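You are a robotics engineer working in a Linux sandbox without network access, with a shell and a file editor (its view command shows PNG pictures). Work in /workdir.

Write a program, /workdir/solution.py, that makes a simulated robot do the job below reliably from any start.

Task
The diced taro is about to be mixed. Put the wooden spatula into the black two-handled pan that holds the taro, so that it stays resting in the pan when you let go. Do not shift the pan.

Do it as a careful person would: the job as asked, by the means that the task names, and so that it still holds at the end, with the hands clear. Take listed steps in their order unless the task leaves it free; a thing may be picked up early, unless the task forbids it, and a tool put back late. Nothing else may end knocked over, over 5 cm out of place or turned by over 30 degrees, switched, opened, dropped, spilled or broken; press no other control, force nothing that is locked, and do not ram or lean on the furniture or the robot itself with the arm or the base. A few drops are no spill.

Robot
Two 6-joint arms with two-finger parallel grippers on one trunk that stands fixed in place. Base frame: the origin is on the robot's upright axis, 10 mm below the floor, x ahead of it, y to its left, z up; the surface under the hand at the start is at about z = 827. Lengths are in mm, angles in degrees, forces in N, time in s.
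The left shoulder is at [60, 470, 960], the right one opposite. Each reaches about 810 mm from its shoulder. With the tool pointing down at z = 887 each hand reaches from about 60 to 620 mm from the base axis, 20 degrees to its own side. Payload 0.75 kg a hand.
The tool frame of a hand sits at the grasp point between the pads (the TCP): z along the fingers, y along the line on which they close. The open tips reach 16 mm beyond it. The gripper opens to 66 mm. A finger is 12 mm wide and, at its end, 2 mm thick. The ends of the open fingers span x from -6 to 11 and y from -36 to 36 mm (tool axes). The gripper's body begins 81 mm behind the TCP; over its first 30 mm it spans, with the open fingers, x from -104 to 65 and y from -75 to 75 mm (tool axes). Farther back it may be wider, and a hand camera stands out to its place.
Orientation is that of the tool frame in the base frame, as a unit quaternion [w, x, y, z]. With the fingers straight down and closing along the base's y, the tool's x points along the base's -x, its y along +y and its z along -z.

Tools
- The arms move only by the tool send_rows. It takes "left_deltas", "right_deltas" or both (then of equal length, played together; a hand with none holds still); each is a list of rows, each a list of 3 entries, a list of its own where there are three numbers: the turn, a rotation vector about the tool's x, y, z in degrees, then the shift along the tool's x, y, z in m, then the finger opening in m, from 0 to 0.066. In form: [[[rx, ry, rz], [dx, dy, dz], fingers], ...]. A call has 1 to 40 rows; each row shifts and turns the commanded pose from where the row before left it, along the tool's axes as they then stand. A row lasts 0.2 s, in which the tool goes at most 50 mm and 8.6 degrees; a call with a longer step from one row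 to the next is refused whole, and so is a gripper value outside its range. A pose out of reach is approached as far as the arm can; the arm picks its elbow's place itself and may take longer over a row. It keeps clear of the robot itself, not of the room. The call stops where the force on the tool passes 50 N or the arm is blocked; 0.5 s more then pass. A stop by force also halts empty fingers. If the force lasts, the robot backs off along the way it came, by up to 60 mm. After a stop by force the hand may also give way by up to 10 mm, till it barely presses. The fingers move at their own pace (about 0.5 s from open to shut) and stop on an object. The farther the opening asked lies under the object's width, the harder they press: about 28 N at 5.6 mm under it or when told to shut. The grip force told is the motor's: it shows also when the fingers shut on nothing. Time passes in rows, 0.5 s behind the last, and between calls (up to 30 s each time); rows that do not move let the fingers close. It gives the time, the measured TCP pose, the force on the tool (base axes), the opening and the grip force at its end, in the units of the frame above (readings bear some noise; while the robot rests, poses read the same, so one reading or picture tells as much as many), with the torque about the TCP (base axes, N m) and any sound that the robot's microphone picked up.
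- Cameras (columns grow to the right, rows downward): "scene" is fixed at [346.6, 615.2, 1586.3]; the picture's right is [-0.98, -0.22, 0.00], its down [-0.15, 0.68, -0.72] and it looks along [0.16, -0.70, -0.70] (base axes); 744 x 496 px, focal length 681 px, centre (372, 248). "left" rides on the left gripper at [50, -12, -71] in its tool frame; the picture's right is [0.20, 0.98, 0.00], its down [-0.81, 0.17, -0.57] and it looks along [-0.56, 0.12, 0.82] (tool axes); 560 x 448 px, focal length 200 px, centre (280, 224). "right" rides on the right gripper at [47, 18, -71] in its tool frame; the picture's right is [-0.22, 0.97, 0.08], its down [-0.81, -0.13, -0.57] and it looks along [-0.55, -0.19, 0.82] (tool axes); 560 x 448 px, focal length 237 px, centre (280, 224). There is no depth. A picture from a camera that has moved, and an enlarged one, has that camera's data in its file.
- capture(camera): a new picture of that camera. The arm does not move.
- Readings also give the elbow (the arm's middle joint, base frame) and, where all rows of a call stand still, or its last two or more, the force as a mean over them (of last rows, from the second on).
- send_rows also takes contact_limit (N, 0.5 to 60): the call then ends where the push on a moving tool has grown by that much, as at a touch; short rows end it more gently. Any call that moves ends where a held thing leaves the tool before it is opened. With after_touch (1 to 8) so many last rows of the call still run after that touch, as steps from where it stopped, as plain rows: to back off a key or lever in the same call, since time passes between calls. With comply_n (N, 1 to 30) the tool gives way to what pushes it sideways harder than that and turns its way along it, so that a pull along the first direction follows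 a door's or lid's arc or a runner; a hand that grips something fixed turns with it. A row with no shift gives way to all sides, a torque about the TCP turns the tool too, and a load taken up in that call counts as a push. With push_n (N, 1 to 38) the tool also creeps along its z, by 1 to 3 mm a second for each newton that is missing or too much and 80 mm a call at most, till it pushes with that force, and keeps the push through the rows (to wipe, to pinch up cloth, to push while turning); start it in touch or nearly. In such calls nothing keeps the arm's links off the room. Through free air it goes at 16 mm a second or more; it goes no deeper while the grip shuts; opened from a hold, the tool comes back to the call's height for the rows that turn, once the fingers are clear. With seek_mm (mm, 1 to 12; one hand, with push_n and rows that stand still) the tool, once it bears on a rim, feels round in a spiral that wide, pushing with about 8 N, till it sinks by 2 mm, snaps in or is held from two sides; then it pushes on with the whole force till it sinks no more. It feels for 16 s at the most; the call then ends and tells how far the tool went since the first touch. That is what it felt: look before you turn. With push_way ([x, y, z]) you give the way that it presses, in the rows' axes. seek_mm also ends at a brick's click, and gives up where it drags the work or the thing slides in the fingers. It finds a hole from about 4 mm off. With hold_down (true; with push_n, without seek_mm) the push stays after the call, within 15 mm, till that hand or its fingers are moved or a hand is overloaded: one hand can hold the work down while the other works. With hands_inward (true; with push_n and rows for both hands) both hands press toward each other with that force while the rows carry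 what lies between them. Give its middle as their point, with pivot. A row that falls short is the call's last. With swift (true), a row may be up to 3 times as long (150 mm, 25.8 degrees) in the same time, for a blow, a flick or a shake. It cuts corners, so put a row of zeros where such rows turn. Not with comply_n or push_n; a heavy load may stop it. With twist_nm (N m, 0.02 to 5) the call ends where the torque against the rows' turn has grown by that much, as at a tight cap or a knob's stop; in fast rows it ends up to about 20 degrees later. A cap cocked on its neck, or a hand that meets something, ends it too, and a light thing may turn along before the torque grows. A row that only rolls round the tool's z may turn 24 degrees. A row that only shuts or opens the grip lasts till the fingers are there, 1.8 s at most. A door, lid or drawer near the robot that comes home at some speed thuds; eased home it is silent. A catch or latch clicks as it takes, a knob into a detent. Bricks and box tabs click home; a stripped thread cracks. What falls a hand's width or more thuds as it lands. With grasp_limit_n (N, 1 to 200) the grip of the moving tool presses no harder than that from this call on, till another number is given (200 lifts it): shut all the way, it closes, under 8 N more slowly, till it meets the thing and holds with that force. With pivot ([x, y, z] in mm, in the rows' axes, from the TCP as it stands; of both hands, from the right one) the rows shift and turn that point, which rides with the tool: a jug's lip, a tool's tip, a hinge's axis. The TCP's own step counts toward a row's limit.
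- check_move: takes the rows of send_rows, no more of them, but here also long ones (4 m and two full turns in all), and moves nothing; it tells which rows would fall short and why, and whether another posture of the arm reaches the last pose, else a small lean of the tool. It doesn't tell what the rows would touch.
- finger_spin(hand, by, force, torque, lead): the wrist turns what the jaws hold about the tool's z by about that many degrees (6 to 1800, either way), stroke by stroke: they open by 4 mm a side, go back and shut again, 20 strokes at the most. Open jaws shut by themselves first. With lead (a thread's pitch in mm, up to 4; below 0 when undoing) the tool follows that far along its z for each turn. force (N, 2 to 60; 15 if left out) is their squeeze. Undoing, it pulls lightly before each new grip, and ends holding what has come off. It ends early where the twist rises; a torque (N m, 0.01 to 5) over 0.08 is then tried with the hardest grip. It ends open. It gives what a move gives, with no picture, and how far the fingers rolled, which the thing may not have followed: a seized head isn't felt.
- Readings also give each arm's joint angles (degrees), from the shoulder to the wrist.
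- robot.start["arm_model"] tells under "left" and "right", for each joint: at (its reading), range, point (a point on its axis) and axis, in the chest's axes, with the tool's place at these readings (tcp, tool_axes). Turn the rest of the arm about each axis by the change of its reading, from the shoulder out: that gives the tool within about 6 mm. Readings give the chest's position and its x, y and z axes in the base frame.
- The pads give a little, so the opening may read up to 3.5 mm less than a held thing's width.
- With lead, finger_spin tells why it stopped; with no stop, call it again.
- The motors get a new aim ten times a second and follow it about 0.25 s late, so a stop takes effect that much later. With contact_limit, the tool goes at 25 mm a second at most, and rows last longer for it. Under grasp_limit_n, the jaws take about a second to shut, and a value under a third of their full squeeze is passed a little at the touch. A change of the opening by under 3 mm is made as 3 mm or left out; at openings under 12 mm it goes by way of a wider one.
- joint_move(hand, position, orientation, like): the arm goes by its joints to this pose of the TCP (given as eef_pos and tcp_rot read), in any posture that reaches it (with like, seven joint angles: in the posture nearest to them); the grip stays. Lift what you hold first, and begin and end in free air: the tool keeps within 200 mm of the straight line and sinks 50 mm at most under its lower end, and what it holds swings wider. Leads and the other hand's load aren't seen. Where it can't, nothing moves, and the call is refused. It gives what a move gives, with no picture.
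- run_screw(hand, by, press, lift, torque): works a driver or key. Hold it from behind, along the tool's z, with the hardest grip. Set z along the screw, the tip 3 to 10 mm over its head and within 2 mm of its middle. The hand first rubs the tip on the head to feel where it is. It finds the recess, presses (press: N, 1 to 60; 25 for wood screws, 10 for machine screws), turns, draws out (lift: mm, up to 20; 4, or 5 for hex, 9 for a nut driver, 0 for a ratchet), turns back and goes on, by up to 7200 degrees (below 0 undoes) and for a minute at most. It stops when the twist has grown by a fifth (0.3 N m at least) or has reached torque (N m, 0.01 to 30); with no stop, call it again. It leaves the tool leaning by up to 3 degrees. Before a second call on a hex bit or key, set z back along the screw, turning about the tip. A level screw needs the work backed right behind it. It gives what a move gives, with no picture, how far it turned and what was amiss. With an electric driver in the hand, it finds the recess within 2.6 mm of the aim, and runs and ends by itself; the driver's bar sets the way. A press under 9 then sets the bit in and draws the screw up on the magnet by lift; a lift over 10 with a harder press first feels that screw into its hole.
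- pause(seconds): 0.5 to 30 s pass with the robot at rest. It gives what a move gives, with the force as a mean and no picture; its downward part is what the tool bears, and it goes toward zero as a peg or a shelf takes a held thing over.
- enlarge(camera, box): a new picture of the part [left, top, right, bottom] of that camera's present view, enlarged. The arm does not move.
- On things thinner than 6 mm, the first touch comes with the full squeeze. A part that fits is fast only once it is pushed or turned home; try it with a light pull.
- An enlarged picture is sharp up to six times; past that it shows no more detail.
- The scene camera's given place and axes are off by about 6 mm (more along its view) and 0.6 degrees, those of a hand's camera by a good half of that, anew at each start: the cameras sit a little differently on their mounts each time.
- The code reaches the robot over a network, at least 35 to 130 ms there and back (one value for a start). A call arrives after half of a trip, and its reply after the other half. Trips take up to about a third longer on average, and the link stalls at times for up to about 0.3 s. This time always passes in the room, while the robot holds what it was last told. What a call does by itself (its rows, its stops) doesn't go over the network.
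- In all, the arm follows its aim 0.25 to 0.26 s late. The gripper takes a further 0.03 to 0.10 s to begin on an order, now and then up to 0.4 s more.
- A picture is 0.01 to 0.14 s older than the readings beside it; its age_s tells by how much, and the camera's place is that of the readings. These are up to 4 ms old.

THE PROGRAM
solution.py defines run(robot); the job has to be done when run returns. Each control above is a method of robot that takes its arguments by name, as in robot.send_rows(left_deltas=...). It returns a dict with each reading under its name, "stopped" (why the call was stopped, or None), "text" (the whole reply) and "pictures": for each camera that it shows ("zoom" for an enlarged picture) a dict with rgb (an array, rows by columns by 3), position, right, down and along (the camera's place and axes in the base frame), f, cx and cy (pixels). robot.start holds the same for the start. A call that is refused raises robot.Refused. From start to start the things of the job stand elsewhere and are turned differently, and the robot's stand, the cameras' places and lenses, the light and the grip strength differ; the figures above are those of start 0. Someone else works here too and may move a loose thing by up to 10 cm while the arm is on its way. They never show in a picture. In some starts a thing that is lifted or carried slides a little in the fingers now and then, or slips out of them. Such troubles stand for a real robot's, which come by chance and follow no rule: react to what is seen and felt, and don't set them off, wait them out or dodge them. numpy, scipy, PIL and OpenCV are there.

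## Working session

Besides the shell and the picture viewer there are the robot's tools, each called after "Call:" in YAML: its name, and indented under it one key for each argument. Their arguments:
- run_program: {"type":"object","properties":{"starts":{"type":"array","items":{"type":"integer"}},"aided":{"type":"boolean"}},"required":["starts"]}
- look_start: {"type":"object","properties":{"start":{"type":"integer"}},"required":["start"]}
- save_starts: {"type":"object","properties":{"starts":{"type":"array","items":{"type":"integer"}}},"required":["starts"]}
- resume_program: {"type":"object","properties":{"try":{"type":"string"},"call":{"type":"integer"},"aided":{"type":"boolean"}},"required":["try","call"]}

Start 0 reads:
clock: 0.0
left_eef_pos: [269.6, 108.4, 1134.1]
left_tcp_rot: [-0.004, 0.0, 1.0, 0.006]
left_ft_force: [-1.4, -0.8, 0.0]
left_wrist_torque: [-0.08, 0.03, -0.02]
left_grip_width: 66.1
left_grasp_force: 0.0
left_joint angles: [59.9, 15.7, 0.0, 54.7, 0.0, 110.5, 59.8]
left_elbow: [129.0, 349.9, 1233.1]
right_eef_pos: [271.1, -102.3, 1134.4]
right_tcp_rot: [-0.004, 0.003, 1.0, -0.006]
right_ft_force: [-0.4, 0.3, 0.2]
right_wrist_torque: [0.01, -0.02, -0.03]
right_grip_width: 66.1
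right_grasp_force: 0.1
right_joint angles: [60.1, 17.3, 0.0, 52.2, 0.1, 111.4, 60.4]
right_elbow: [133.0, -344.1, 1228.9]
chest position: [0.1, 0.0, 959.9]
chest axes: [[1.0, 0.0, 0.0], [0.0, 1.0, 0.0], [0.0, 0.0, 1.0]]
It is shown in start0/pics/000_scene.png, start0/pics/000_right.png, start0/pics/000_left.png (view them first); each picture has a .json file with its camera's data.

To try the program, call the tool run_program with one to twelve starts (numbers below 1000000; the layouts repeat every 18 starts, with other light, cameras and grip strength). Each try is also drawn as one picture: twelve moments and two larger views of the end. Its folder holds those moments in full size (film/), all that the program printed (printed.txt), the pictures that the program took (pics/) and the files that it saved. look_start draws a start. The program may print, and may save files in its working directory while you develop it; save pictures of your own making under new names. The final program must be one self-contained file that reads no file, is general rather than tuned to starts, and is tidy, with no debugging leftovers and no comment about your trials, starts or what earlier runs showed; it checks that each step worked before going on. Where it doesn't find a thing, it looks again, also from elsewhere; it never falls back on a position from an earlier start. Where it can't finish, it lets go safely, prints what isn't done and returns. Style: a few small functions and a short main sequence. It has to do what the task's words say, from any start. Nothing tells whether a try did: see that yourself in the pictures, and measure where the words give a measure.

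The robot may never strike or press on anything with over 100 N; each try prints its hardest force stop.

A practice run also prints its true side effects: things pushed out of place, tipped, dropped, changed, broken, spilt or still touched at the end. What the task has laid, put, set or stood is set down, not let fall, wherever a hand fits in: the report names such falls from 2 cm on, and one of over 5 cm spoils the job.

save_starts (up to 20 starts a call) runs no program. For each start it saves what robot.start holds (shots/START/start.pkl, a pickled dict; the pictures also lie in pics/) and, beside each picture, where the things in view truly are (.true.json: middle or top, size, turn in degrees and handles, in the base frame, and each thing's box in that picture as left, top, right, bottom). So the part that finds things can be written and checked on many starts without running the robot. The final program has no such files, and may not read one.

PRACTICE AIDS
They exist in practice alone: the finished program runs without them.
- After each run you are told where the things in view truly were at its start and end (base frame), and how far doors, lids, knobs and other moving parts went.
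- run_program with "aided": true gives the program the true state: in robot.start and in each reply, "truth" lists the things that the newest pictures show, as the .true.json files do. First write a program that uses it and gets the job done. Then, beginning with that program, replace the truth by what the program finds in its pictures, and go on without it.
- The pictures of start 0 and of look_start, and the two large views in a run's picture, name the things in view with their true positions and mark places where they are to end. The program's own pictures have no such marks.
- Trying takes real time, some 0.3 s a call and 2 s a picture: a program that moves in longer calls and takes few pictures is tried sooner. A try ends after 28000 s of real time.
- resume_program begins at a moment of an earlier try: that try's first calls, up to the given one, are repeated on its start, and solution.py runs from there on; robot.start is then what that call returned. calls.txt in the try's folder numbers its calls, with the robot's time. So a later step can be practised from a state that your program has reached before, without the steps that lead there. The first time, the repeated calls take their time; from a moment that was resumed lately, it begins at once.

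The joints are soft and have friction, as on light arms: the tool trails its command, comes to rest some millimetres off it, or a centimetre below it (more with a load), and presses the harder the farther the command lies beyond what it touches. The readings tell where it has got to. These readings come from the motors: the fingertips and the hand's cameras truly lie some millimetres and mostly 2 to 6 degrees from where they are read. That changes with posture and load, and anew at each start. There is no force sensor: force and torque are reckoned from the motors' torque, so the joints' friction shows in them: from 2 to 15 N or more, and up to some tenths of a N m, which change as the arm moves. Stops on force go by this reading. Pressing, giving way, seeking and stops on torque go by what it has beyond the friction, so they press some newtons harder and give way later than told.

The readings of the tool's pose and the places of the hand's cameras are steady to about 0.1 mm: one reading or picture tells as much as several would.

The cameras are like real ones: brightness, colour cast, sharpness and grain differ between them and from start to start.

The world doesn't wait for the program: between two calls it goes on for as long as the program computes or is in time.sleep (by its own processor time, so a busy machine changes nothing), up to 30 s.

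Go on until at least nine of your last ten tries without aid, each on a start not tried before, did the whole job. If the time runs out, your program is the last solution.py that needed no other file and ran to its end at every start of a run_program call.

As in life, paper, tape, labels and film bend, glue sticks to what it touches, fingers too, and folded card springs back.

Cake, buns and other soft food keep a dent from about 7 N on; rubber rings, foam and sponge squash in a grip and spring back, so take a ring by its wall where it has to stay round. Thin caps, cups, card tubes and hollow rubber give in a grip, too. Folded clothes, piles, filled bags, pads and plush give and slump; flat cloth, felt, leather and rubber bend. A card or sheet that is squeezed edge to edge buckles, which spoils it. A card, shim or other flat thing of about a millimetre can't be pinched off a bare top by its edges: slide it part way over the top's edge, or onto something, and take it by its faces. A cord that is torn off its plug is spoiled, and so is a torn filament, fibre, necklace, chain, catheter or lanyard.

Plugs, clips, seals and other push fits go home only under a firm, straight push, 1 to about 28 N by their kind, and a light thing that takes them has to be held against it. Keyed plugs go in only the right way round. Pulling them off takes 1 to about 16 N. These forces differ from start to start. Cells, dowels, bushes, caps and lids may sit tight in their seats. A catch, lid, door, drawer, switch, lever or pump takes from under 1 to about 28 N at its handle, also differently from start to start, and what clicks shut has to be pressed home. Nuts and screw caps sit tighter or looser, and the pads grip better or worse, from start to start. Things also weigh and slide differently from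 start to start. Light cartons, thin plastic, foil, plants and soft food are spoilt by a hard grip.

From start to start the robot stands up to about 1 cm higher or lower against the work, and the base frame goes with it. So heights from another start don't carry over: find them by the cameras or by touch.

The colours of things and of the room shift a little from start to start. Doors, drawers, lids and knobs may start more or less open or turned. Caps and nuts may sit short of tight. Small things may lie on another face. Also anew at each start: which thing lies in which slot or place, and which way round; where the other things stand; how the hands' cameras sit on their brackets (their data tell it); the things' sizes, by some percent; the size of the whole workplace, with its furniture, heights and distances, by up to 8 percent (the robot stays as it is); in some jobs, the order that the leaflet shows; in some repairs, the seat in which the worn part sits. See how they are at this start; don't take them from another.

```bash
cd /workdir && ls -laR . | head -50 && cat start0/pics/*.json; nproc; free -g; python3 -c "import cv2, numpy, scipy; print(cv2.__version__, numpy.__version__, scipy.__version__)"; pip list 2>/dev/null
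```

```text
.:
total 16
drwxr-xr-x  4 agent agent 4096 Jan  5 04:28 .
drwxr-xr-x 22 root  root  4096 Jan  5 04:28 ..
drwxr-xr-x  2 agent agent 4096 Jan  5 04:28 pics
drwxr-xr-x  3 agent agent 4096 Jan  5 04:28 start0

./pics:
total 8
drwxr-xr-x 2 agent agent 4096 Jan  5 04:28 .
drwxr-xr-x 4 agent agent 4096 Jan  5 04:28 ..

./start0:
total 12
drwxr-xr-x 3 agent agent 4096 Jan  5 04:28 .
drwxr-xr-x 4 agent agent 4096 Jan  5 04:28 ..
drwxr-xr-x 2 agent agent 4096 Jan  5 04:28 pics

./start0/pics:
total 1308
drwxr-xr-x 2 agent agent   4096 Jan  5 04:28 .
drwxr-xr-x 3 agent agent   4096 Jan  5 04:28 ..
-rw-r--r-- 1 agent agent    190 Jan  1  1970 000_left.json
-rw-r--r-- 1 agent agent 323227 Jan  1  1970 000_left.png
-rw-r--r-- 1 agent agent    196 Jan  1  1970 000_right.json
-rw-r--r-- 1 agent agent 366122 Jan  1  1970 000_right.png
-rw-r--r-- 1 agent agent    197 Jan  1  1970 000_scene.json
-rw-r--r-- 1 agent agent 624153 Jan  1  1970 000_scene.png
{"position": [220.7, 96.7, 1206.1], "right": [-0.202, 0.9793, 0.017], "down": [0.81, 0.1573, 0.565], "along": [0.5506, 0.1278, -0.8249], "f": 200.2, "cx": 280.0, "cy": 224.0, "age_s": 0.036}{"position": [224.4, -82.8, 1206.4], "right": [0.2217, 0.971, -0.0898], "down": [0.8116, -0.1327, 0.5691], "along": [0.5406, -0.199, -0.8173], "f": 236.7, "cx": 280.0, "cy": 224.0, "age_s": 0.036}{"position": [346.6, 615.2, 1586.3], "right": [-0.9757, -0.2192, 0.0], "down": [-0.1524, 0.6783, -0.7189], "along": [0.1576, -0.7014, -0.6952], "f": 681.4, "cx": 372.0, "cy": 248.0, "age_s": 0.041}2
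               total        used        free      shared  buff/cache   available
Mem:               3           0           3           0           0           3
Swap:              0           0           0
4.12.0 2.3.5 1.16.1
```

View /workdir/start0/pics/000_scene.png

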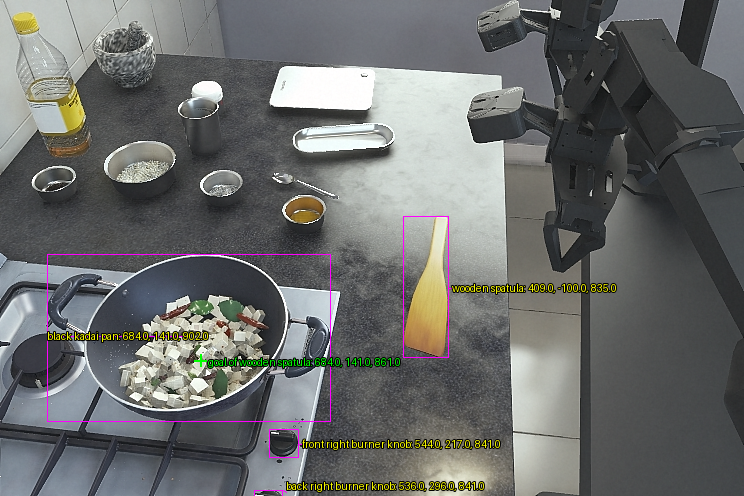

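View /workdir/start0/pics/000_right.png

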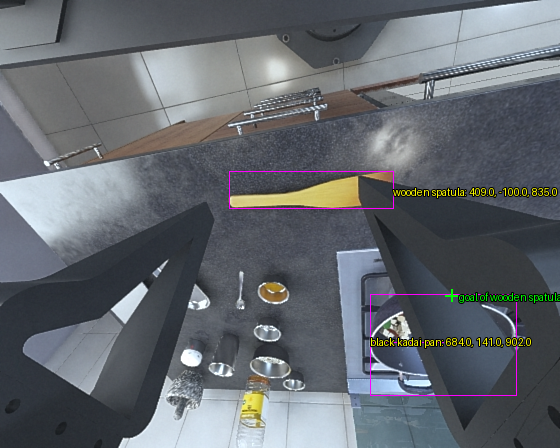

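View /workdir/start0/pics/000_left.png

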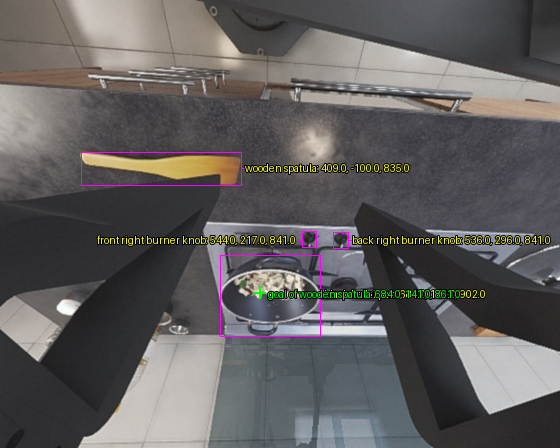

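Call:
save_starts:
  starts: [0,1,2,3,4,5,6,7,8,9,10,11,12,13,14,15,16,17,18,19]

```text
shots/0: start.pkl, pics/000_scene.true.json, pics/000_right.true.json, pics/000_left.true.json
shots/1: start.pkl, pics/000_scene.true.json, pics/000_right.true.json, pics/000_left.true.json
shots/2: start.pkl, pics/000_scene.true.json, pics/000_right.true.json, pics/000_left.true.json
shots/3: start.pkl, pics/000_scene.true.json, pics/000_right.true.json, pics/000_left.true.json
shots/4: start.pkl, pics/000_scene.true.json, pics/000_right.true.json, pics/000_left.true.json
shots/5: start.pkl, pics/000_scene.true.json, pics/000_right.true.json, pics/000_left.true.json
shots/6: start.pkl, pics/000_scene.true.json, pics/000_right.true.json, pics/000_left.true.json
shots/7: start.pkl, pics/000_scene.true.json, pics/000_right.true.json, pics/000_left.true.json
shots/8: start.pkl, pics/000_scene.true.json, pics/000_right.true.json, pics/000_left.true.json
shots/9: start.pkl, pics/000_scene.true.json, pics/000_right.true.json, pics/000_left.true.json
shots/10: start.pkl, pics/000_scene.true.json, pics/000_right.true.json, pics/000_left.true.json
shots/11: start.pkl, pics/000_scene.true.json, pics/000_right.true.json, pics/000_left.true.json
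shots/12: start.pkl, pics/000_scene.true.json, pics/000_right.true.json, pics/000_left.true.json
shots/13: start.pkl, pics/000_scene.true.json, pics/000_right.true.json, pics/000_left.true.json
shots/14: start.pkl, pics/000_scene.true.json, pics/000_right.true.json, pics/000_left.true.json
shots/15: start.pkl, pics/000_scene.true.json, pics/000_right.true.json, pics/000_left.true.json
shots/16: start.pkl, pics/000_scene.true.json, pics/000_right.true.json, pics/000_left.true.json
shots/17: start.pkl, pics/000_scene.true.json, pics/000_right.true.json, pics/000_left.true.json
shots/18: start.pkl, pics/000_scene.true.json, pics/000_right.true.json, pics/000_left.true.json
shots/19: start.pkl, pics/000_scene.true.json, pics/000_right.true.json, pics/000_left.true.json
```

```bash
cd /workdir && ls shots/0/pics; cat shots/0/pics/000_scene.true.json; echo; python3 -c "
import pickle, json
s=pickle.load(open('shots/0/start.pkl','rb'))
for k,v in s.items():
    if k=='pictures':
        for c,p in v.items(): print(c,{a:(b if a!='rgb' else b.shape) for a,b in p.items()})
    else: print(k,repr(v))
for i in range(20):
    t=json.load(open(f'shots/{i}/pics/000_scene.true.json'))
    print(i,t)
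"
```

```text
000_left.json
000_left.png
000_left.true.json
000_right.json
000_right.png
000_right.true.json
000_scene.json
000_scene.png
000_scene.true.json
{"time_s": 0.0, "things": [{"name": "wooden spatula", "centre": [409.0, -100.0, 835.0], "size": [285.0, 57.0, 16.0], "yaw": 93.0, "tilt": 0, "foot_top_z": [826.0, 843.0], "handles": [[413.0, -163.0, 837.0]], "box": [403, 216, 448, 357]}, {"name": "black kadai pan", "centre": [684.0, 141.0, 902.0], "size": [247.0, 358.0, 92.0], "yaw": -84.0, "tilt": 0, "foot_top_z": [855.0, 948.0], "handles": [[853.0, 137.0, 943.0], [514.0, 144.0, 943.0]], "box": [47, 254, 330, 421]}, {"name": "front right burner knob", "centre": [544.0, 217.0, 841.0], "handles": [[544.0, 217.0, 849.0]], "moves": "turns", "axis": [0.0, 0.0, 1.0], "pivot": [544.0, 217.0, 832.0], "now": 0.0, "shut_open": [0.0, 180.0], "box": [269, 429, 298, 457]}, {"name": "back right burner knob", "centre": [536.0, 296.0, 841.0], "handles": [[536.0, 296.0, 849.0]], "moves": "turns", "axis": [0.0, 0.0, 1.0], "pivot": [536.0, 296.0, 832.0], "now": 0.0, "shut_open": [0.0, 180.0], "box": [254, 490, 282, 496]}]}
stopped None
text 'clock: 0.0\nleft_eef_pos: [269.6, 108.4, 1134.1]\nleft_tcp_rot: [-0.004, 0.0, 1.0, 0.006]\nleft_ft_force: [-1.4, -0.8, 0.0]\nleft_wrist_torque: [-0.08, 0.03, -0.02]\nleft_grip_width: 66.1\nleft_grasp_force: 0.0\nleft_joint angles: [59.9, 15.7, 0.0, 54.7, 0.0, 110.5, 59.8]\nleft_elbow: [129.0, 349.9, 1233.1]\nright_eef_pos: [271.1, -102.3, 1134.4]\nright_tcp_rot: [-0.004, 0.003, 1.0, -0.006]\nright_ft_force: [-0.4, 0.3, 0.2]\nright_wrist_torque: [0.01, -0.02, -0.03]\nright_grip_width: 66.1\nright_grasp_force: 0.1\nright_joint angles: [60.1, 17.3, 0.0, 52.2, 0.1, 111.4, 60.4]\nright_elbow: [133.0, -344.1, 1228.9]\nchest position: [0.1, 0.0, 959.9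]\nchest axes: [[1.0, 0.0, 0.0], [0.0, 1.0, 0.0], [0.0, 0.0, 1.0]]'
clock 0.0
left_eef_pos [269.6, 108.4, 1134.1]
left_tcp_rot [-0.004, 0.0, 1.0, 0.006]
left_ft_force [-1.4, -0.8, 0.0]
left_wrist_torque [-0.08, 0.03, -0.02]
left_grip_width 66.1
left_grasp_force 0.0
left_joint angles [59.9, 15.7, 0.0, 54.7, 0.0, 110.5, 59.8]
left_elbow [129.0, 349.9, 1233.1]
right_eef_pos [271.1, -102.3, 1134.4]
right_tcp_rot [-0.004, 0.003, 1.0, -0.006]
right_ft_force [-0.4, 0.3, 0.2]
right_wrist_torque [0.01, -0.02, -0.03]
right_grip_width 66.1
right_grasp_force 0.1
right_joint angles [60.1, 17.3, 0.0, 52.2, 0.1, 111.4, 60.4]
right_elbow [133.0, -344.1, 1228.9]
chest position [0.1, 0.0, 959.9]
chest axes [[1.0, 0.0, 0.0], [0.0, 1.0, 0.0], [0.0, 0.0, 1.0]]
scene {'position': array([ 346.6,  615.2, 1586.3]), 'right': array([-0.9757, -0.2192,  0.    ]), 'down': array([-0.1524,  0.6783, -0.7189]), 'along': array([ 0.1576, -0.7014, -0.6952]), 'f': 681.4, 'cx': 372.0, 'cy': 248.0, 'age_s': 0.041, 'rgb': (496, 744, 3)}
right {'position': array([ 224.4,  -82.8, 1206.4]), 'right': array([ 0.2217,  0.971 , -0.0898]), 'down': array([ 0.8116, -0.1327,  0.5691]), 'along': array([ 0.5406, -0.199 , -0.8173]), 'f': 236.7, 'cx': 280.0, 'cy': 224.0, 'age_s': 0.036, 'rgb': (448, 560, 3)}
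left {'position': array([ 220.7,   96.7, 1206.1]), 'right': array([-0.202 ,  0.9793,  0.017 ]), 'down': array([0.81  , 0.1573, 0.565 ]), 'along': array([ 0.5506,  0.1278, -0.8249]), 'f': 200.2, 'cx': 280.0, 'cy': 224.0, 'age_s': 0.036, 'rgb': (448, 560, 3)}
arm_model {'left': {'at': [59.87, 15.65, 0.0, 54.67, 0.02, 110.51, 59.81], 'range': [[-175.0, 175.0], [-104.0, 70.0], [0.0, 0.0], [2.0, 178.0], [-175.0, 175.0], [-105.0, 126.0], [-175.0, 175.0]], 'point': [[60.0, 470.0, -48.0], [60.0, 470.0, 0.0], [60.0, 470.0, 0.0], [129.4, 350.4, 272.8], [223.9, 187.5, 340.1], [271.2, 106.1, 373.8], [270.4, 107.4, 269.1]], 'axis': [[0.0, 0.0, -1.0], [0.8649, 0.5019, 0.0], [0.0, 0.0, 0.0], [0.8649, 0.5019, 0.0], [-0.4726, 0.8144, -0.3367], [0.865, 0.5018, -0.0004], [0.0077, -0.0124, 0.9999]], 'slides': [False, False, False, False, False, False, False], 'tcp': [269.7, 108.5, 174.1], 'tool_axes': [[-1.0, 0.0003, 0.0069], [0.0004, 0.9999, 0.0124], [-0.0069, 0.0124, -0.9999]]}, 'right': {'at': [60.1, 17.26, 0.0, 52.18, 0.07, 111.37, 60.42], 'range': [[-175.0, 175.0], [-104.0, 70.0], [0.0, 0.0], [2.0, 178.0], [-175.0, 175.0], [-105.0, 126.0], [-175.0, 175.0]], 'point': [[60.0, -470.0, -48.1], [60.0, -470.0, 0.0], [60.0, -470.0, 0.0], [132.7, -343.5, 268.8], [226.1, -181.2, 339.0], [272.8, -100.0, 374.1], [271.9, -101.3, 269.4]], 'axis': [[0.0, 0.0, 1.0], [-0.8669, 0.4985, 0.0], [0.0, 0.0, 0.0], [-0.8669, 0.4985, 0.0], [0.4668, 0.8117, 0.3511], [-0.8671, 0.4981, 0.0012], [-0.0082, -0.0117, -0.9999]], 'slides': [False, False, False, False, False, False, False], 'tcp': [271.2, -102.4, 174.4], 'tool_axes': [[-1.0, 0.0061, 0.0073], [0.006, 0.9999, -0.0118], [-0.0074, -0.0117, -0.9999]]}}
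0 {'time_s': 0.0, 'things': [{'name': 'wooden spatula', 'centre': [409.0, -100.0, 835.0], 'size': [285.0, 57.0, 16.0], 'yaw': 93.0, 'tilt': 0, 'foot_top_z': [826.0, 843.0], 'handles': [[413.0, -163.0, 837.0]], 'box': [403, 216, 448, 357]}, {'name': 'black kadai pan', 'centre': [684.0, 141.0, 902.0], 'size': [247.0, 358.0, 92.0], 'yaw': -84.0, 'tilt': 0, 'foot_top_z': [855.0, 948.0], 'handles': [[853.0, 137.0, 943.0], [514.0, 144.0, 943.0]], 'box': [47, 254, 330, 421]}, {'name': 'front right burner knob', 'centre': [544.0, 217.0, 841.0], 'handles': [[544.0, 217.0, 849.0]], 'moves': 'turns', 'axis': [0.0, 0.0, 1.0], 'pivot': [544.0, 217.0, 832.0], 'now': 0.0, 'shut_open': [0.0, 180.0], 'box': [269, 429, 298, 457]}, {'name': 'back right burner knob', 'centre': [536.0, 296.0, 841.0], 'handles': [[536.0, 296.0, 849.0]], 'moves': 'turns', 'axis': [0.0, 0.0, 1.0], 'pivot': [536.0, 296.0, 832.0], 'now': 0.0, 'shut_open': [0.0, 180.0], 'box': [254, 490, 282, 496]}]}
1 {'time_s': 0.0, 'things': [{'name': 'wooden spatula', 'centre': [360.0, -108.0, 849.0], 'size': [295.0, 59.0, 17.0], 'yaw': -171.0, 'tilt': 0, 'foot_top_z': [840.0, 858.0], 'handles': [[424.0, -98.0, 852.0]], 'box': [220, 320, 367, 374]}, {'name': 'black kadai pan', 'centre': [661.0, 160.0, 919.0], 'size': [255.0, 370.0, 95.0], 'yaw': -89.0, 'tilt': 0, 'foot_top_z': [871.0, 966.0], 'handles': [[835.0, 141.0, 962.0], [487.0, 178.0, 961.0]], 'box': [415, 229, 601, 340]}, {'name': 'front right burner knob', 'centre': [525.0, 251.0, 857.0], 'handles': [[525.0, 251.0, 864.0]], 'moves': 'turns', 'axis': [0.0, 0.0, 1.0], 'pivot': [525.0, 251.0, 847.0], 'now': 0.0, 'shut_open': [0.0, 180.0]}, {'name': 'steel cup of turmeric', 'centre': [568.0, -176.0, 859.0], 'size': [73.0, 72.0, 35.0], 'yaw': -92.0, 'tilt': 0, 'foot_top_z':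 [841.0, 877.0], 'box': [349, 393, 392, 436]}]}
2 {'time_s': 0.0, 'things': [{'name': 'wooden spatula', 'centre': [394.0, 87.0, 849.0], 'size': [294.0, 59.0, 17.0], 'yaw': -165.0, 'tilt': 1, 'foot_top_z': [839.0, 858.0], 'handles': [[457.0, 105.0, 851.0]], 'box': [333, 287, 477, 329]}, {'name': 'black kadai pan', 'centre': [711.0, 182.0, 918.0], 'size': [254.0, 369.0, 95.0], 'yaw': -94.0, 'tilt': 0, 'foot_top_z': [871.0, 966.0], 'handles': [[882.0, 149.0, 961.0], [540.0, 215.0, 961.0]], 'box': [496, 248, 701, 369]}, {'name': 'kitchen scale tare button', 'centre': [532.0, -600.0, 859.0], 'handles': [[532.0, -600.0, 861.0]], 'moves': 'slides', 'axis': [0.0, 0.0, -1.0], 'now': -0.0, 'shut_open': [0.0, 2.0]}, {'name': 'front right burner knob', 'centre': [583.0, 284.0, 856.0], 'handles': [[583.0, 284.0, 864.0]], 'moves': 'turns', 'axis': [0.0, 0.0, 1.0], 'pivot': [583.0, 284.0, 847.0], 'now': 0.0, 'shut_open': [0.0, 180.0]}, {'name': 'kitchen scale', 'centre': [616.0, -548.0, 849.0], 'size': [164.0, 212.0, 17.0], 'yaw': -91.0, 'tilt': 0, 'foot_top_z': [841.0, 858.0]}]}
3 {'time_s': 0.0, 'things': [{'name': 'wooden spatula', 'centre': [363.0, 23.0, 820.0], 'size': [285.0, 57.0, 16.0], 'yaw': -51.0, 'tilt': 0, 'foot_top_z': [812.0, 829.0], 'handles': [[324.0, 73.0, 823.0]], 'box': [378, 306, 549, 391]}, {'name': 'black kadai pan', 'centre': [638.0, 189.0, 887.0], 'size': [246.0, 357.0, 92.0], 'yaw': -86.0, 'tilt': 0, 'foot_top_z': [841.0, 933.0], 'handles': [[806.0, 180.0, 928.0], [469.0, 199.0, 928.0]], 'box': [109, 322, 432, 489]}, {'name': 'front right burner knob', 'centre': [501.0, 271.0, 827.0], 'handles': [[501.0, 271.0, 835.0]], 'moves': 'turns', 'axis': [0.0, 0.0, 1.0], 'pivot': [501.0, 271.0, 818.0], 'now': 0.0, 'shut_open': [0.0, 180.0], 'box': [389, 468, 420, 496]},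 {'name': 'steel cup of turmeric', 'centre': [556.0, -138.0, 829.0], 'size': [71.0, 69.0, 34.0], 'yaw': -121.0, 'tilt': 0, 'foot_top_z': [812.0, 846.0], 'box': [298, 271, 342, 308]}, {'name': 'back right burner knob', 'centre': [496.0, 350.0, 827.0], 'handles': [[496.0, 350.0, 835.0]], 'moves': 'turns', 'axis': [0.0, 0.0, 1.0], 'pivot': [496.0, 350.0, 818.0], 'now': 0.0, 'shut_open': [0.0, 180.0]}, {'name': 'middle burner knob', 'centre': [490.0, 429.0, 827.0], 'handles': [[490.0, 429.0, 835.0]], 'moves': 'turns', 'axis': [0.0, 0.0, 1.0], 'pivot': [490.0, 429.0, 818.0], 'now': 0.0, 'shut_open': [0.0, 180.0]}]}
4 {'time_s': 0.0, 'things': [{'name': 'wooden spatula', 'centre': [463.0, -83.0, 840.0], 'size': [293.0, 59.0, 17.0], 'yaw': 179.0, 'tilt': 0, 'foot_top_z': [832.0, 849.0], 'handles': [[528.0, -85.0, 843.0]], 'box': [214, 328, 381, 444]}, {'name': 'black kadai pan', 'centre': [693.0, 181.0, 909.0], 'size': [253.0, 367.0, 94.0], 'yaw': -84.0, 'tilt': 0, 'foot_top_z': [862.0, 956.0], 'handles': [[866.0, 178.0, 951.0], [520.0, 184.0, 951.0]], 'box': [422, 223, 679, 378]}, {'name': 'front right burner knob', 'centre': [550.0, 259.0, 847.0], 'handles': [[550.0, 259.0, 855.0]], 'moves': 'turns', 'axis': [0.0, 0.0, 1.0], 'pivot': [550.0, 259.0, 838.0], 'now': 0.0, 'shut_open': [0.0, 180.0]}, {'name': 'back right burner knob', 'centre': [541.0, 340.0, 847.0], 'handles': [[541.0, 340.0, 855.0]], 'moves': 'turns', 'axis': [0.0, 0.0, 1.0], 'pivot': [541.0, 340.0, 838.0], 'now': 0.0, 'shut_open': [0.0, 180.0], 'box': [480, 225, 501, 240]}]}
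5 {'time_s': 0.0, 'things': [{'name': 'wooden spatula', 'centre': [336.0, -138.0, 839.0], 'size': [290.0, 58.0, 17.0], 'yaw': 146.0, 'tilt': 5, 'foot_top_z': [827.0, 851.0], 'handles': [[389.0, -175.0, 842.0]], 'box': [234, 268, 294, 429]}, {'name': 'black kadai pan', 'centre': [658.0, 124.0, 908.0], 'size': [251.0, 364.0, 94.0], 'yaw': -89.0, 'tilt': 0, 'foot_top_z': [861.0, 955.0], 'handles': [[829.0, 105.0, 950.0], [487.0, 143.0, 950.0]], 'box': [449, 217, 686, 399]}, {'name': 'front right burner knob', 'centre': [524.0, 215.0, 847.0], 'handles': [[524.0, 215.0, 854.0]], 'moves': 'turns', 'axis': [0.0, 0.0, 1.0], 'pivot': [524.0, 215.0, 837.0], 'now': 0.0, 'shut_open': [0.0, 180.0]}, {'name': 'back right burner knob', 'centre': [523.0, 296.0, 847.0], 'handles': [[523.0, 296.0, 854.0]], 'moves': 'turns', 'axis': [0.0, 0.0, 1.0], 'pivot': [523.0, 296.0, 837.0], 'now': 0.0, 'shut_open': [0.0, 180.0], 'box': [515, 215, 537, 235]}, {'name': 'steel cup of turmeric', 'centre': [570.0, -209.0, 849.0], 'size': [72.0, 70.0, 35.0], 'yaw': -136.0, 'tilt': 0, 'foot_top_z': [831.0, 866.0], 'box': [326, 439, 382, 496]}]}
6 {'time_s': 0.0, 'things': [{'name': 'wooden spatula', 'centre': [384.0, 79.0, 813.0], 'size': [282.0, 57.0, 16.0], 'yaw': -120.0, 'tilt': 0, 'foot_top_z': [805.0, 821.0], 'handles': [[414.0, 133.0, 815.0]], 'box': [187, 279, 364, 358]}, {'name': 'black kadai pan', 'centre': [711.0, 177.0, 879.0], 'size': [244.0, 354.0, 91.0], 'yaw': -96.0, 'tilt': 0, 'foot_top_z': [834.0, 925.0], 'handles': [[874.0, 139.0, 920.0], [548.0, 215.0, 920.0]], 'box': [408, 233, 656, 398]}, {'name': 'steel cup of turmeric', 'centre': [573.0, -146.0, 822.0], 'size': [70.0, 68.0, 34.0], 'yaw': -88.0, 'tilt': 0, 'foot_top_z': [805.0, 839.0], 'box': [251, 449, 314, 496]}, {'name': 'front right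 burner knob', 'centre': [592.0, 280.0, 820.0], 'handles': [[592.0, 280.0, 827.0]], 'moves': 'turns', 'axis': [0.0, 0.0, 1.0], 'pivot': [592.0, 280.0, 811.0], 'now': 0.0, 'shut_open': [0.0, 180.0]}]}
7 {'time_s': 0.0, 'things': [{'name': 'wooden spatula', 'centre': [342.0, 89.0, 838.0], 'size': [293.0, 59.0, 17.0], 'yaw': 91.0, 'tilt': 0, 'foot_top_z': [830.0, 847.0], 'handles': [[343.0, 24.0, 841.0]], 'box': [389, 207, 517, 239]}, {'name': 'black kadai pan', 'centre': [724.0, 160.0, 907.0], 'size': [253.0, 368.0, 95.0], 'yaw': -91.0, 'tilt': 0, 'foot_top_z': [860.0, 954.0], 'handles': [[896.0, 134.0, 950.0], [552.0, 185.0, 949.0]], 'box': [401, 267, 557, 477]}, {'name': 'front right burner knob', 'centre': [592.0, 256.0, 845.0], 'handles': [[592.0, 256.0, 853.0]], 'moves': 'turns', 'axis': [0.0, 0.0, 1.0], 'pivot': [592.0, 256.0, 836.0], 'now': 0.0, 'shut_open': [0.0, 180.0]}, {'name': 'back right burner knob', 'centre': [594.0, 338.0, 845.0], 'handles': [[594.0, 338.0, 853.0]], 'moves': 'turns', 'axis': [0.0, 0.0, 1.0], 'pivot': [594.0, 338.0, 836.0], 'now': 0.0, 'shut_open': [0.0, 180.0], 'box': [558, 326, 578, 347]}, {'name': 'kitchen scale tare button', 'centre': [581.0, -626.0, 848.0], 'handles': [[581.0, -626.0, 850.0]], 'moves': 'slides', 'axis': [0.0, 0.0, -1.0], 'now': -0.0, 'shut_open': [0.0, 2.0], 'box': [106, 243, 115, 250]}, {'name': 'steel spoon rest', 'centre': [601.0, -398.0, 839.0], 'size': [192.0, 77.0, 17.0], 'yaw': 5.0, 'tilt': 0, 'foot_top_z': [830.0, 847.0], 'box': [175, 236, 234, 315]}]}
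8 {'time_s': 0.0, 'things': [{'name': 'wooden spatula', 'centre': [306.0, -86.0, 845.0], 'size': [292.0, 59.0, 17.0], 'yaw': 63.0, 'tilt': 0, 'foot_top_z': [836.0, 853.0], 'handles': [[277.0, -144.0, 847.0]], 'box': [168, 319, 339, 429]}, {'name': 'black kadai pan', 'centre': [636.0, 126.0, 913.0], 'size': [253.0, 367.0, 94.0], 'yaw': -89.0, 'tilt': 0, 'foot_top_z': [866.0, 960.0], 'handles': [[808.0, 109.0, 956.0], [463.0, 143.0, 955.0]], 'box': [399, 234, 645, 359]}, {'name': 'front right burner knob', 'centre': [500.0, 216.0, 851.0], 'handles': [[500.0, 216.0, 859.0]], 'moves': 'turns', 'axis': [0.0, 0.0, 1.0], 'pivot': [500.0, 216.0, 842.0], 'now': 0.0, 'shut_open': [0.0, 180.0]}, {'name': 'back right burner knob', 'centre': [498.0, 297.0, 851.0], 'handles': [[498.0, 297.0, 859.0]], 'moves': 'turns', 'axis': [0.0, 0.0, 1.0], 'pivot': [498.0, 297.0, 842.0], 'now': 0.0, 'shut_open': [0.0, 180.0], 'box': [439, 241, 455, 254]}]}
9 {'time_s': 0.0, 'things': [{'name': 'wooden spatula', 'centre': [358.0, 53.0, 834.0], 'size': [290.0, 58.0, 17.0], 'yaw': -124.0, 'tilt': 0, 'foot_top_z': [825.0, 842.0], 'handles': [[394.0, 106.0, 836.0]], 'box': [473, 251, 508, 373]}, {'name': 'black kadai pan', 'centre': [722.0, 171.0, 902.0], 'size': [251.0, 364.0, 94.0], 'yaw': -97.0, 'tilt': 0, 'foot_top_z': [855.0, 949.0], 'handles': [[890.0, 131.0, 944.0], [555.0, 212.0, 944.0]], 'box': [134, 316, 452, 494]}, {'name': 'steel cup of turmeric', 'centre': [555.0, -168.0, 843.0], 'size': [72.0, 70.0, 35.0], 'yaw': -118.0, 'tilt': 0, 'foot_top_z': [826.0, 860.0], 'box': [299, 237, 342, 274]}, {'name': 'front right burner knob', 'centre': [601.0, 278.0, 841.0], 'handles': [[601.0, 278.0, 848.0]], 'moves': 'turns', 'axis': [0.0, 0.0, 1.0], 'pivot': [601.0, 278.0, 831.0], 'now': 0.0, 'shut_open':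 [0.0, 180.0], 'box': [417, 454, 447, 484]}]}
10 {'time_s': 0.0, 'things': [{'name': 'wooden spatula', 'centre': [422.0, -72.0, 823.0], 'size': [283.0, 57.0, 16.0], 'yaw': -121.0, 'tilt': 0, 'foot_top_z': [815.0, 831.0], 'handles': [[454.0, -19.0, 825.0]], 'box': [352, 221, 414, 341]}, {'name': 'black kadai pan', 'centre': [727.0, 151.0, 889.0], 'size': [245.0, 355.0, 91.0], 'yaw': -97.0, 'tilt': 0, 'foot_top_z': [844.0, 935.0], 'handles': [[890.0, 110.0, 930.0], [564.0, 191.0, 930.0]], 'box': [184, 360, 473, 496]}, {'name': 'front right burner knob', 'centre': [609.0, 256.0, 830.0], 'handles': [[609.0, 256.0, 837.0]], 'moves': 'turns', 'axis': [0.0, 0.0, 1.0], 'pivot': [609.0, 256.0, 821.0], 'now': 0.0, 'shut_open': [0.0, 180.0], 'box': [451, 465, 479, 495]}]}
11 {'time_s': 0.0, 'things': [{'name': 'wooden spatula', 'centre': [412.0, -27.0, 814.0], 'size': [283.0, 57.0, 16.0], 'yaw': -69.0, 'tilt': 0, 'foot_top_z': [806.0, 822.0], 'handles': [[389.0, 32.0, 817.0]], 'box': [334, 219, 457, 277]}, {'name': 'black kadai pan', 'centre': [736.0, 188.0, 881.0], 'size': [245.0, 355.0, 91.0], 'yaw': -97.0, 'tilt': 0, 'foot_top_z': [835.0, 926.0], 'handles': [[899.0, 148.0, 922.0], [573.0, 228.0, 921.0]], 'box': [244, 330, 439, 464]}, {'name': 'front right burner knob', 'centre': [618.0, 293.0, 821.0], 'handles': [[618.0, 293.0, 828.0]], 'moves': 'turns', 'axis': [0.0, 0.0, 1.0], 'pivot': [618.0, 293.0, 812.0], 'now': 0.0, 'shut_open': [0.0, 180.0], 'box': [423, 404, 442, 423]}, {'name': 'steel cup of turmeric', 'centre': [598.0, -157.0, 823.0], 'size': [70.0, 69.0, 34.0], 'yaw': -104.0, 'tilt': 0, 'foot_top_z': [806.0, 840.0], 'box': [273, 238, 307, 270]}]}
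12 {'time_s': 0.0, 'things': [{'name': 'wooden spatula', 'centre': [333.0, -68.0, 816.0], 'size': [282.0, 57.0, 16.0], 'yaw': 75.0, 'tilt': 0, 'foot_top_z': [808.0, 824.0], 'handles': [[317.0, -128.0, 818.0]], 'box': [182, 296, 327, 422]}, {'name': 'black kadai pan', 'centre': [698.0, 82.0, 882.0], 'size': [244.0, 354.0, 91.0], 'yaw': -94.0, 'tilt': 0, 'foot_top_z': [836.0, 928.0], 'handles': [[862.0, 49.0, 923.0], [534.0, 114.0, 923.0]], 'box': [418, 239, 675, 377]}, {'name': 'front right burner knob', 'centre': [576.0, 180.0, 823.0], 'handles': [[576.0, 180.0, 830.0]], 'moves': 'turns', 'axis': [0.0, 0.0, 1.0], 'pivot': [576.0, 180.0, 813.0], 'now': 0.0, 'shut_open': [0.0, 180.0]}, {'name': 'back right burner knob', 'centre': [581.0, 259.0, 823.0], 'handles': [[581.0, 259.0, 830.0]], 'moves': 'turns', 'axis': [0.0, 0.0, 1.0], 'pivot': [581.0, 259.0, 813.0], 'now': 0.0, 'shut_open': [0.0, 180.0], 'box': [467, 245, 484, 257]}, {'name': 'steel cup of turmeric', 'centre': [558.0, -221.0, 825.0], 'size': [70.0, 69.0, 34.0], 'yaw': -35.0, 'tilt': 0, 'foot_top_z': [808.0, 842.0], 'box': [337, 452, 397, 496]}, {'name': 'middle burner knob', 'centre': [587.0, 337.0, 823.0], 'handles': [[587.0, 337.0, 830.0]], 'moves': 'turns', 'axis': [0.0, 0.0, 1.0], 'pivot': [587.0, 337.0, 813.0], 'now': 0.0, 'shut_open': [0.0, 180.0], 'box': [480, 221, 500, 239]}]}
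13 {'time_s': 0.0, 'things': [{'name': 'wooden spatula', 'centre': [481.0, 30.0, 836.0], 'size': [287.0, 58.0, 17.0], 'yaw': 94.0, 'tilt': 0, 'foot_top_z': [828.0, 844.0], 'handles': [[485.0, -33.0, 838.0]], 'box': [337, 284, 490, 387]}, {'name': 'black kadai pan', 'centre': [735.0, 161.0, 903.0], 'size': [248.0, 360.0, 93.0], 'yaw': -96.0, 'tilt': 0, 'foot_top_z': [857.0, 949.0], 'handles': [[900.0, 122.0, 945.0], [570.0, 200.0, 945.0]], 'box': [151, 351, 466, 496]}, {'name': 'front right burner knob', 'centre': [614.0, 266.0, 843.0], 'handles': [[614.0, 266.0, 850.0]], 'moves': 'turns', 'axis': [0.0, 0.0, 1.0], 'pivot': [614.0, 266.0, 833.0], 'now': 0.0, 'shut_open': [0.0, 180.0], 'box': [442, 467, 473, 496]}]}
14 {'time_s': 0.0, 'things': [{'name': 'wooden spatula', 'centre': [406.0, -112.0, 849.0], 'size': [295.0, 59.0, 17.0], 'yaw': 151.0, 'tilt': 0, 'foot_top_z': [841.0, 858.0], 'handles': [[463.0, -143.0, 852.0]], 'box': [262, 191, 335, 307]}, {'name': 'black kadai pan', 'centre': [697.0, 111.0, 918.0], 'size': [255.0, 370.0, 95.0], 'yaw': -94.0, 'tilt': 0, 'foot_top_z': [871.0, 966.0], 'handles': [[868.0, 78.0, 961.0], [525.0, 144.0, 961.0]], 'box': [368, 234, 530, 454]}, {'name': 'front right burner knob', 'centre': [569.0, 213.0, 856.0], 'handles': [[569.0, 213.0, 864.0]], 'moves': 'turns', 'axis': [0.0, 0.0, 1.0], 'pivot': [569.0, 213.0, 847.0], 'now': 0.0, 'shut_open': [0.0, 180.0]}]}
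15 {'time_s': 0.0, 'things': [{'name': 'wooden spatula', 'centre': [374.0, -3.0, 822.0], 'size': [288.0, 58.0, 17.0], 'yaw': -102.0, 'tilt': 0, 'foot_top_z': [814.0, 831.0], 'handles': [[387.0, 59.0, 825.0]], 'box': [173, 306, 338, 424]}, {'name': 'black kadai pan', 'centre': [705.0, 184.0, 890.0], 'size': [249.0, 361.0, 93.0], 'yaw': -88.0, 'tilt': 0, 'foot_top_z': [843.0, 936.0], 'handles': [[875.0, 169.0, 932.0], [535.0, 200.0, 931.0]], 'box': [420, 244, 688, 393]}, {'name': 'front right burner knob', 'centre': [571.0, 272.0, 829.0], 'handles': [[571.0, 272.0, 837.0]], 'moves': 'turns', 'axis': [0.0, 0.0, 1.0], 'pivot': [571.0, 272.0, 820.0], 'now': 0.0, 'shut_open': [0.0, 180.0]}, {'name': 'back right burner knob', 'centre': [568.0, 352.0, 829.0], 'handles': [[568.0, 352.0, 837.0]], 'moves': 'turns', 'axis': [0.0, 0.0, 1.0], 'pivot': [568.0, 352.0, 820.0], 'now': 0.0, 'shut_open': [0.0, 180.0]}, {'name': 'steel cup of turmeric', 'centre': [602.0, -129.0, 831.0], 'size': [72.0, 70.0, 34.0], 'yaw': -74.0, 'tilt': 0, 'foot_top_z': [814.0, 849.0], 'box': [314, 452, 378, 496]}]}
16 {'time_s': 0.0, 'things': [{'name': 'wooden spatula', 'centre': [429.0, -96.0, 824.0], 'size': [282.0, 57.0, 16.0], 'yaw': -80.0, 'tilt': 0, 'foot_top_z': [816.0, 832.0], 'handles': [[419.0, -34.0, 827.0]], 'box': [286, 217, 444, 279]}, {'name': 'black kadai pan', 'centre': [694.0, 88.0, 890.0], 'size': [244.0, 354.0, 91.0], 'yaw': -96.0, 'tilt': 0, 'foot_top_z': [845.0, 936.0], 'handles': [[857.0, 51.0, 931.0], [531.0, 125.0, 931.0]], 'box': [250, 303, 478, 496]}, {'name': 'steel cup of turmeric', 'centre': [571.0, -176.0, 833.0], 'size': [70.0, 68.0, 34.0], 'yaw': -64.0, 'tilt': 0, 'foot_top_z': [816.0, 850.0], 'box': [253, 258, 297, 300]}, {'name': 'front right burner knob', 'centre': [575.0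, 190.0, 831.0], 'handles': [[575.0, 190.0, 838.0]], 'moves': 'turns', 'axis': [0.0, 0.0, 1.0], 'pivot': [575.0, 190.0, 822.0], 'now': 0.0, 'shut_open': [0.0, 180.0], 'box': [467, 385, 489, 412]}]}
17 {'time_s': 0.0, 'things': [{'name': 'wooden spatula', 'centre': [402.0, -82.0, 829.0], 'size': [288.0, 58.0, 17.0], 'yaw': 49.0, 'tilt': 0, 'foot_top_z': [821.0, 837.0], 'handles': [[360.0, -131.0, 831.0]], 'box': [355, 278, 469, 344]}, {'name': 'black kadai pan', 'centre': [700.0, 108.0, 897.0], 'size': [249.0, 362.0, 93.0], 'yaw': -94.0, 'tilt': 0, 'foot_top_z': [850.0, 943.0], 'handles': [[868.0, 77.0, 938.0], [532.0, 139.0, 938.0]], 'box': [138, 265, 333, 371]}, {'name': 'front right burner knob', 'centre': [574.0, 207.0, 836.0], 'handles': [[574.0, 207.0, 843.0]], 'moves': 'turns', 'axis': [0.0, 0.0, 1.0], 'pivot': [574.0, 207.0, 826.0], 'now': 0.0, 'shut_open': [0.0, 180.0], 'box': [281, 386, 302, 406]}]}
18 {'time_s': 0.0, 'things': [{'name': 'wooden spatula', 'centre': [409.0, -100.0, 835.0], 'size': [285.0, 57.0, 16.0], 'yaw': 93.0, 'tilt': 0, 'foot_top_z': [826.0, 843.0], 'handles': [[413.0, -163.0, 837.0]], 'box': [224, 323, 332, 461]}, {'name': 'black kadai pan', 'centre': [684.0, 141.0, 902.0], 'size': [247.0, 358.0, 92.0], 'yaw': -84.0, 'tilt': 0, 'foot_top_z': [855.0, 948.0], 'handles': [[853.0, 137.0, 943.0], [514.0, 144.0, 943.0]], 'box': [398, 243, 632, 358]}, {'name': 'front right burner knob', 'centre': [544.0, 217.0, 841.0], 'handles': [[544.0, 217.0, 849.0]], 'moves': 'turns', 'axis': [0.0, 0.0, 1.0], 'pivot': [544.0, 217.0, 832.0], 'now': 0.0, 'shut_open': [0.0, 180.0]}, {'name': 'back right burner knob', 'centre': [536.0, 296.0, 841.0], 'handles': [[536.0, 296.0, 849.0]], 'moves': 'turns', 'axis': [0.0, 0.0, 1.0], 'pivot': [536.0, 296.0, 832.0], 'now':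 0.0, 'shut_open': [0.0, 180.0], 'box': [436, 253, 447, 263]}]}
19 {'time_s': 0.0, 'things': [{'name': 'wooden spatula', 'centre': [360.0, -108.0, 849.0], 'size': [295.0, 59.0, 17.0], 'yaw': -171.0, 'tilt': 0, 'foot_top_z': [840.0, 858.0], 'handles': [[424.0, -98.0, 852.0]], 'box': [184, 326, 377, 411]}, {'name': 'black kadai pan', 'centre': [661.0, 160.0, 919.0], 'size': [255.0, 370.0, 95.0], 'yaw': -89.0, 'tilt': 0, 'foot_top_z': [871.0, 966.0], 'handles': [[835.0, 141.0, 962.0], [487.0, 178.0, 961.0]], 'box': [444, 208, 702, 372]}, {'name': 'front right burner knob', 'centre': [525.0, 251.0, 857.0], 'handles': [[525.0, 251.0, 864.0]], 'moves': 'turns', 'axis': [0.0, 0.0, 1.0], 'pivot': [525.0, 251.0, 847.0], 'now': 0.0, 'shut_open': [0.0, 180.0]}, {'name': 'back right burner knob', 'centre': [523.0, 333.0, 857.0], 'handles': [[523.0, 333.0, 864.0]], 'moves': 'turns', 'axis': [0.0, 0.0, 1.0], 'pivot': [523.0, 333.0, 847.0], 'now': 0.0, 'shut_open': [0.0, 180.0], 'box': [501, 204, 523, 224]}, {'name': 'steel cup of turmeric', 'centre': [568.0, -176.0, 859.0], 'size': [73.0, 72.0, 35.0], 'yaw': -92.0, 'tilt': 0, 'foot_top_z': [841.0, 877.0], 'box': [351, 447, 410, 496]}, {'name': 'middle burner knob', 'centre': [522.0, 415.0, 857.0], 'handles': [[522.0, 415.0, 864.0]], 'moves': 'turns', 'axis': [0.0, 0.0, 1.0], 'pivot': [522.0, 415.0, 847.0], 'now': 0.0, 'shut_open': [0.0, 180.0], 'box': [519, 174, 541, 195]}]}
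```

```bash
cd /workdir && mkdir -p my && python3 -c "
import cv2, numpy as np
for k in range(3):
    ims=[cv2.putText(cv2.imread(f'shots/{i}/pics/000_scene.png'),str(i),(10,30),0,1,(0,0,255),2) for i in range(6*k,6*k+6)]
    cv2.imwrite(f'my/sheet{k}.png',np.vstack([np.hstack(ims[j:j+2]) for j in (0,2,4)]))
"
```

```text
(no output)
```

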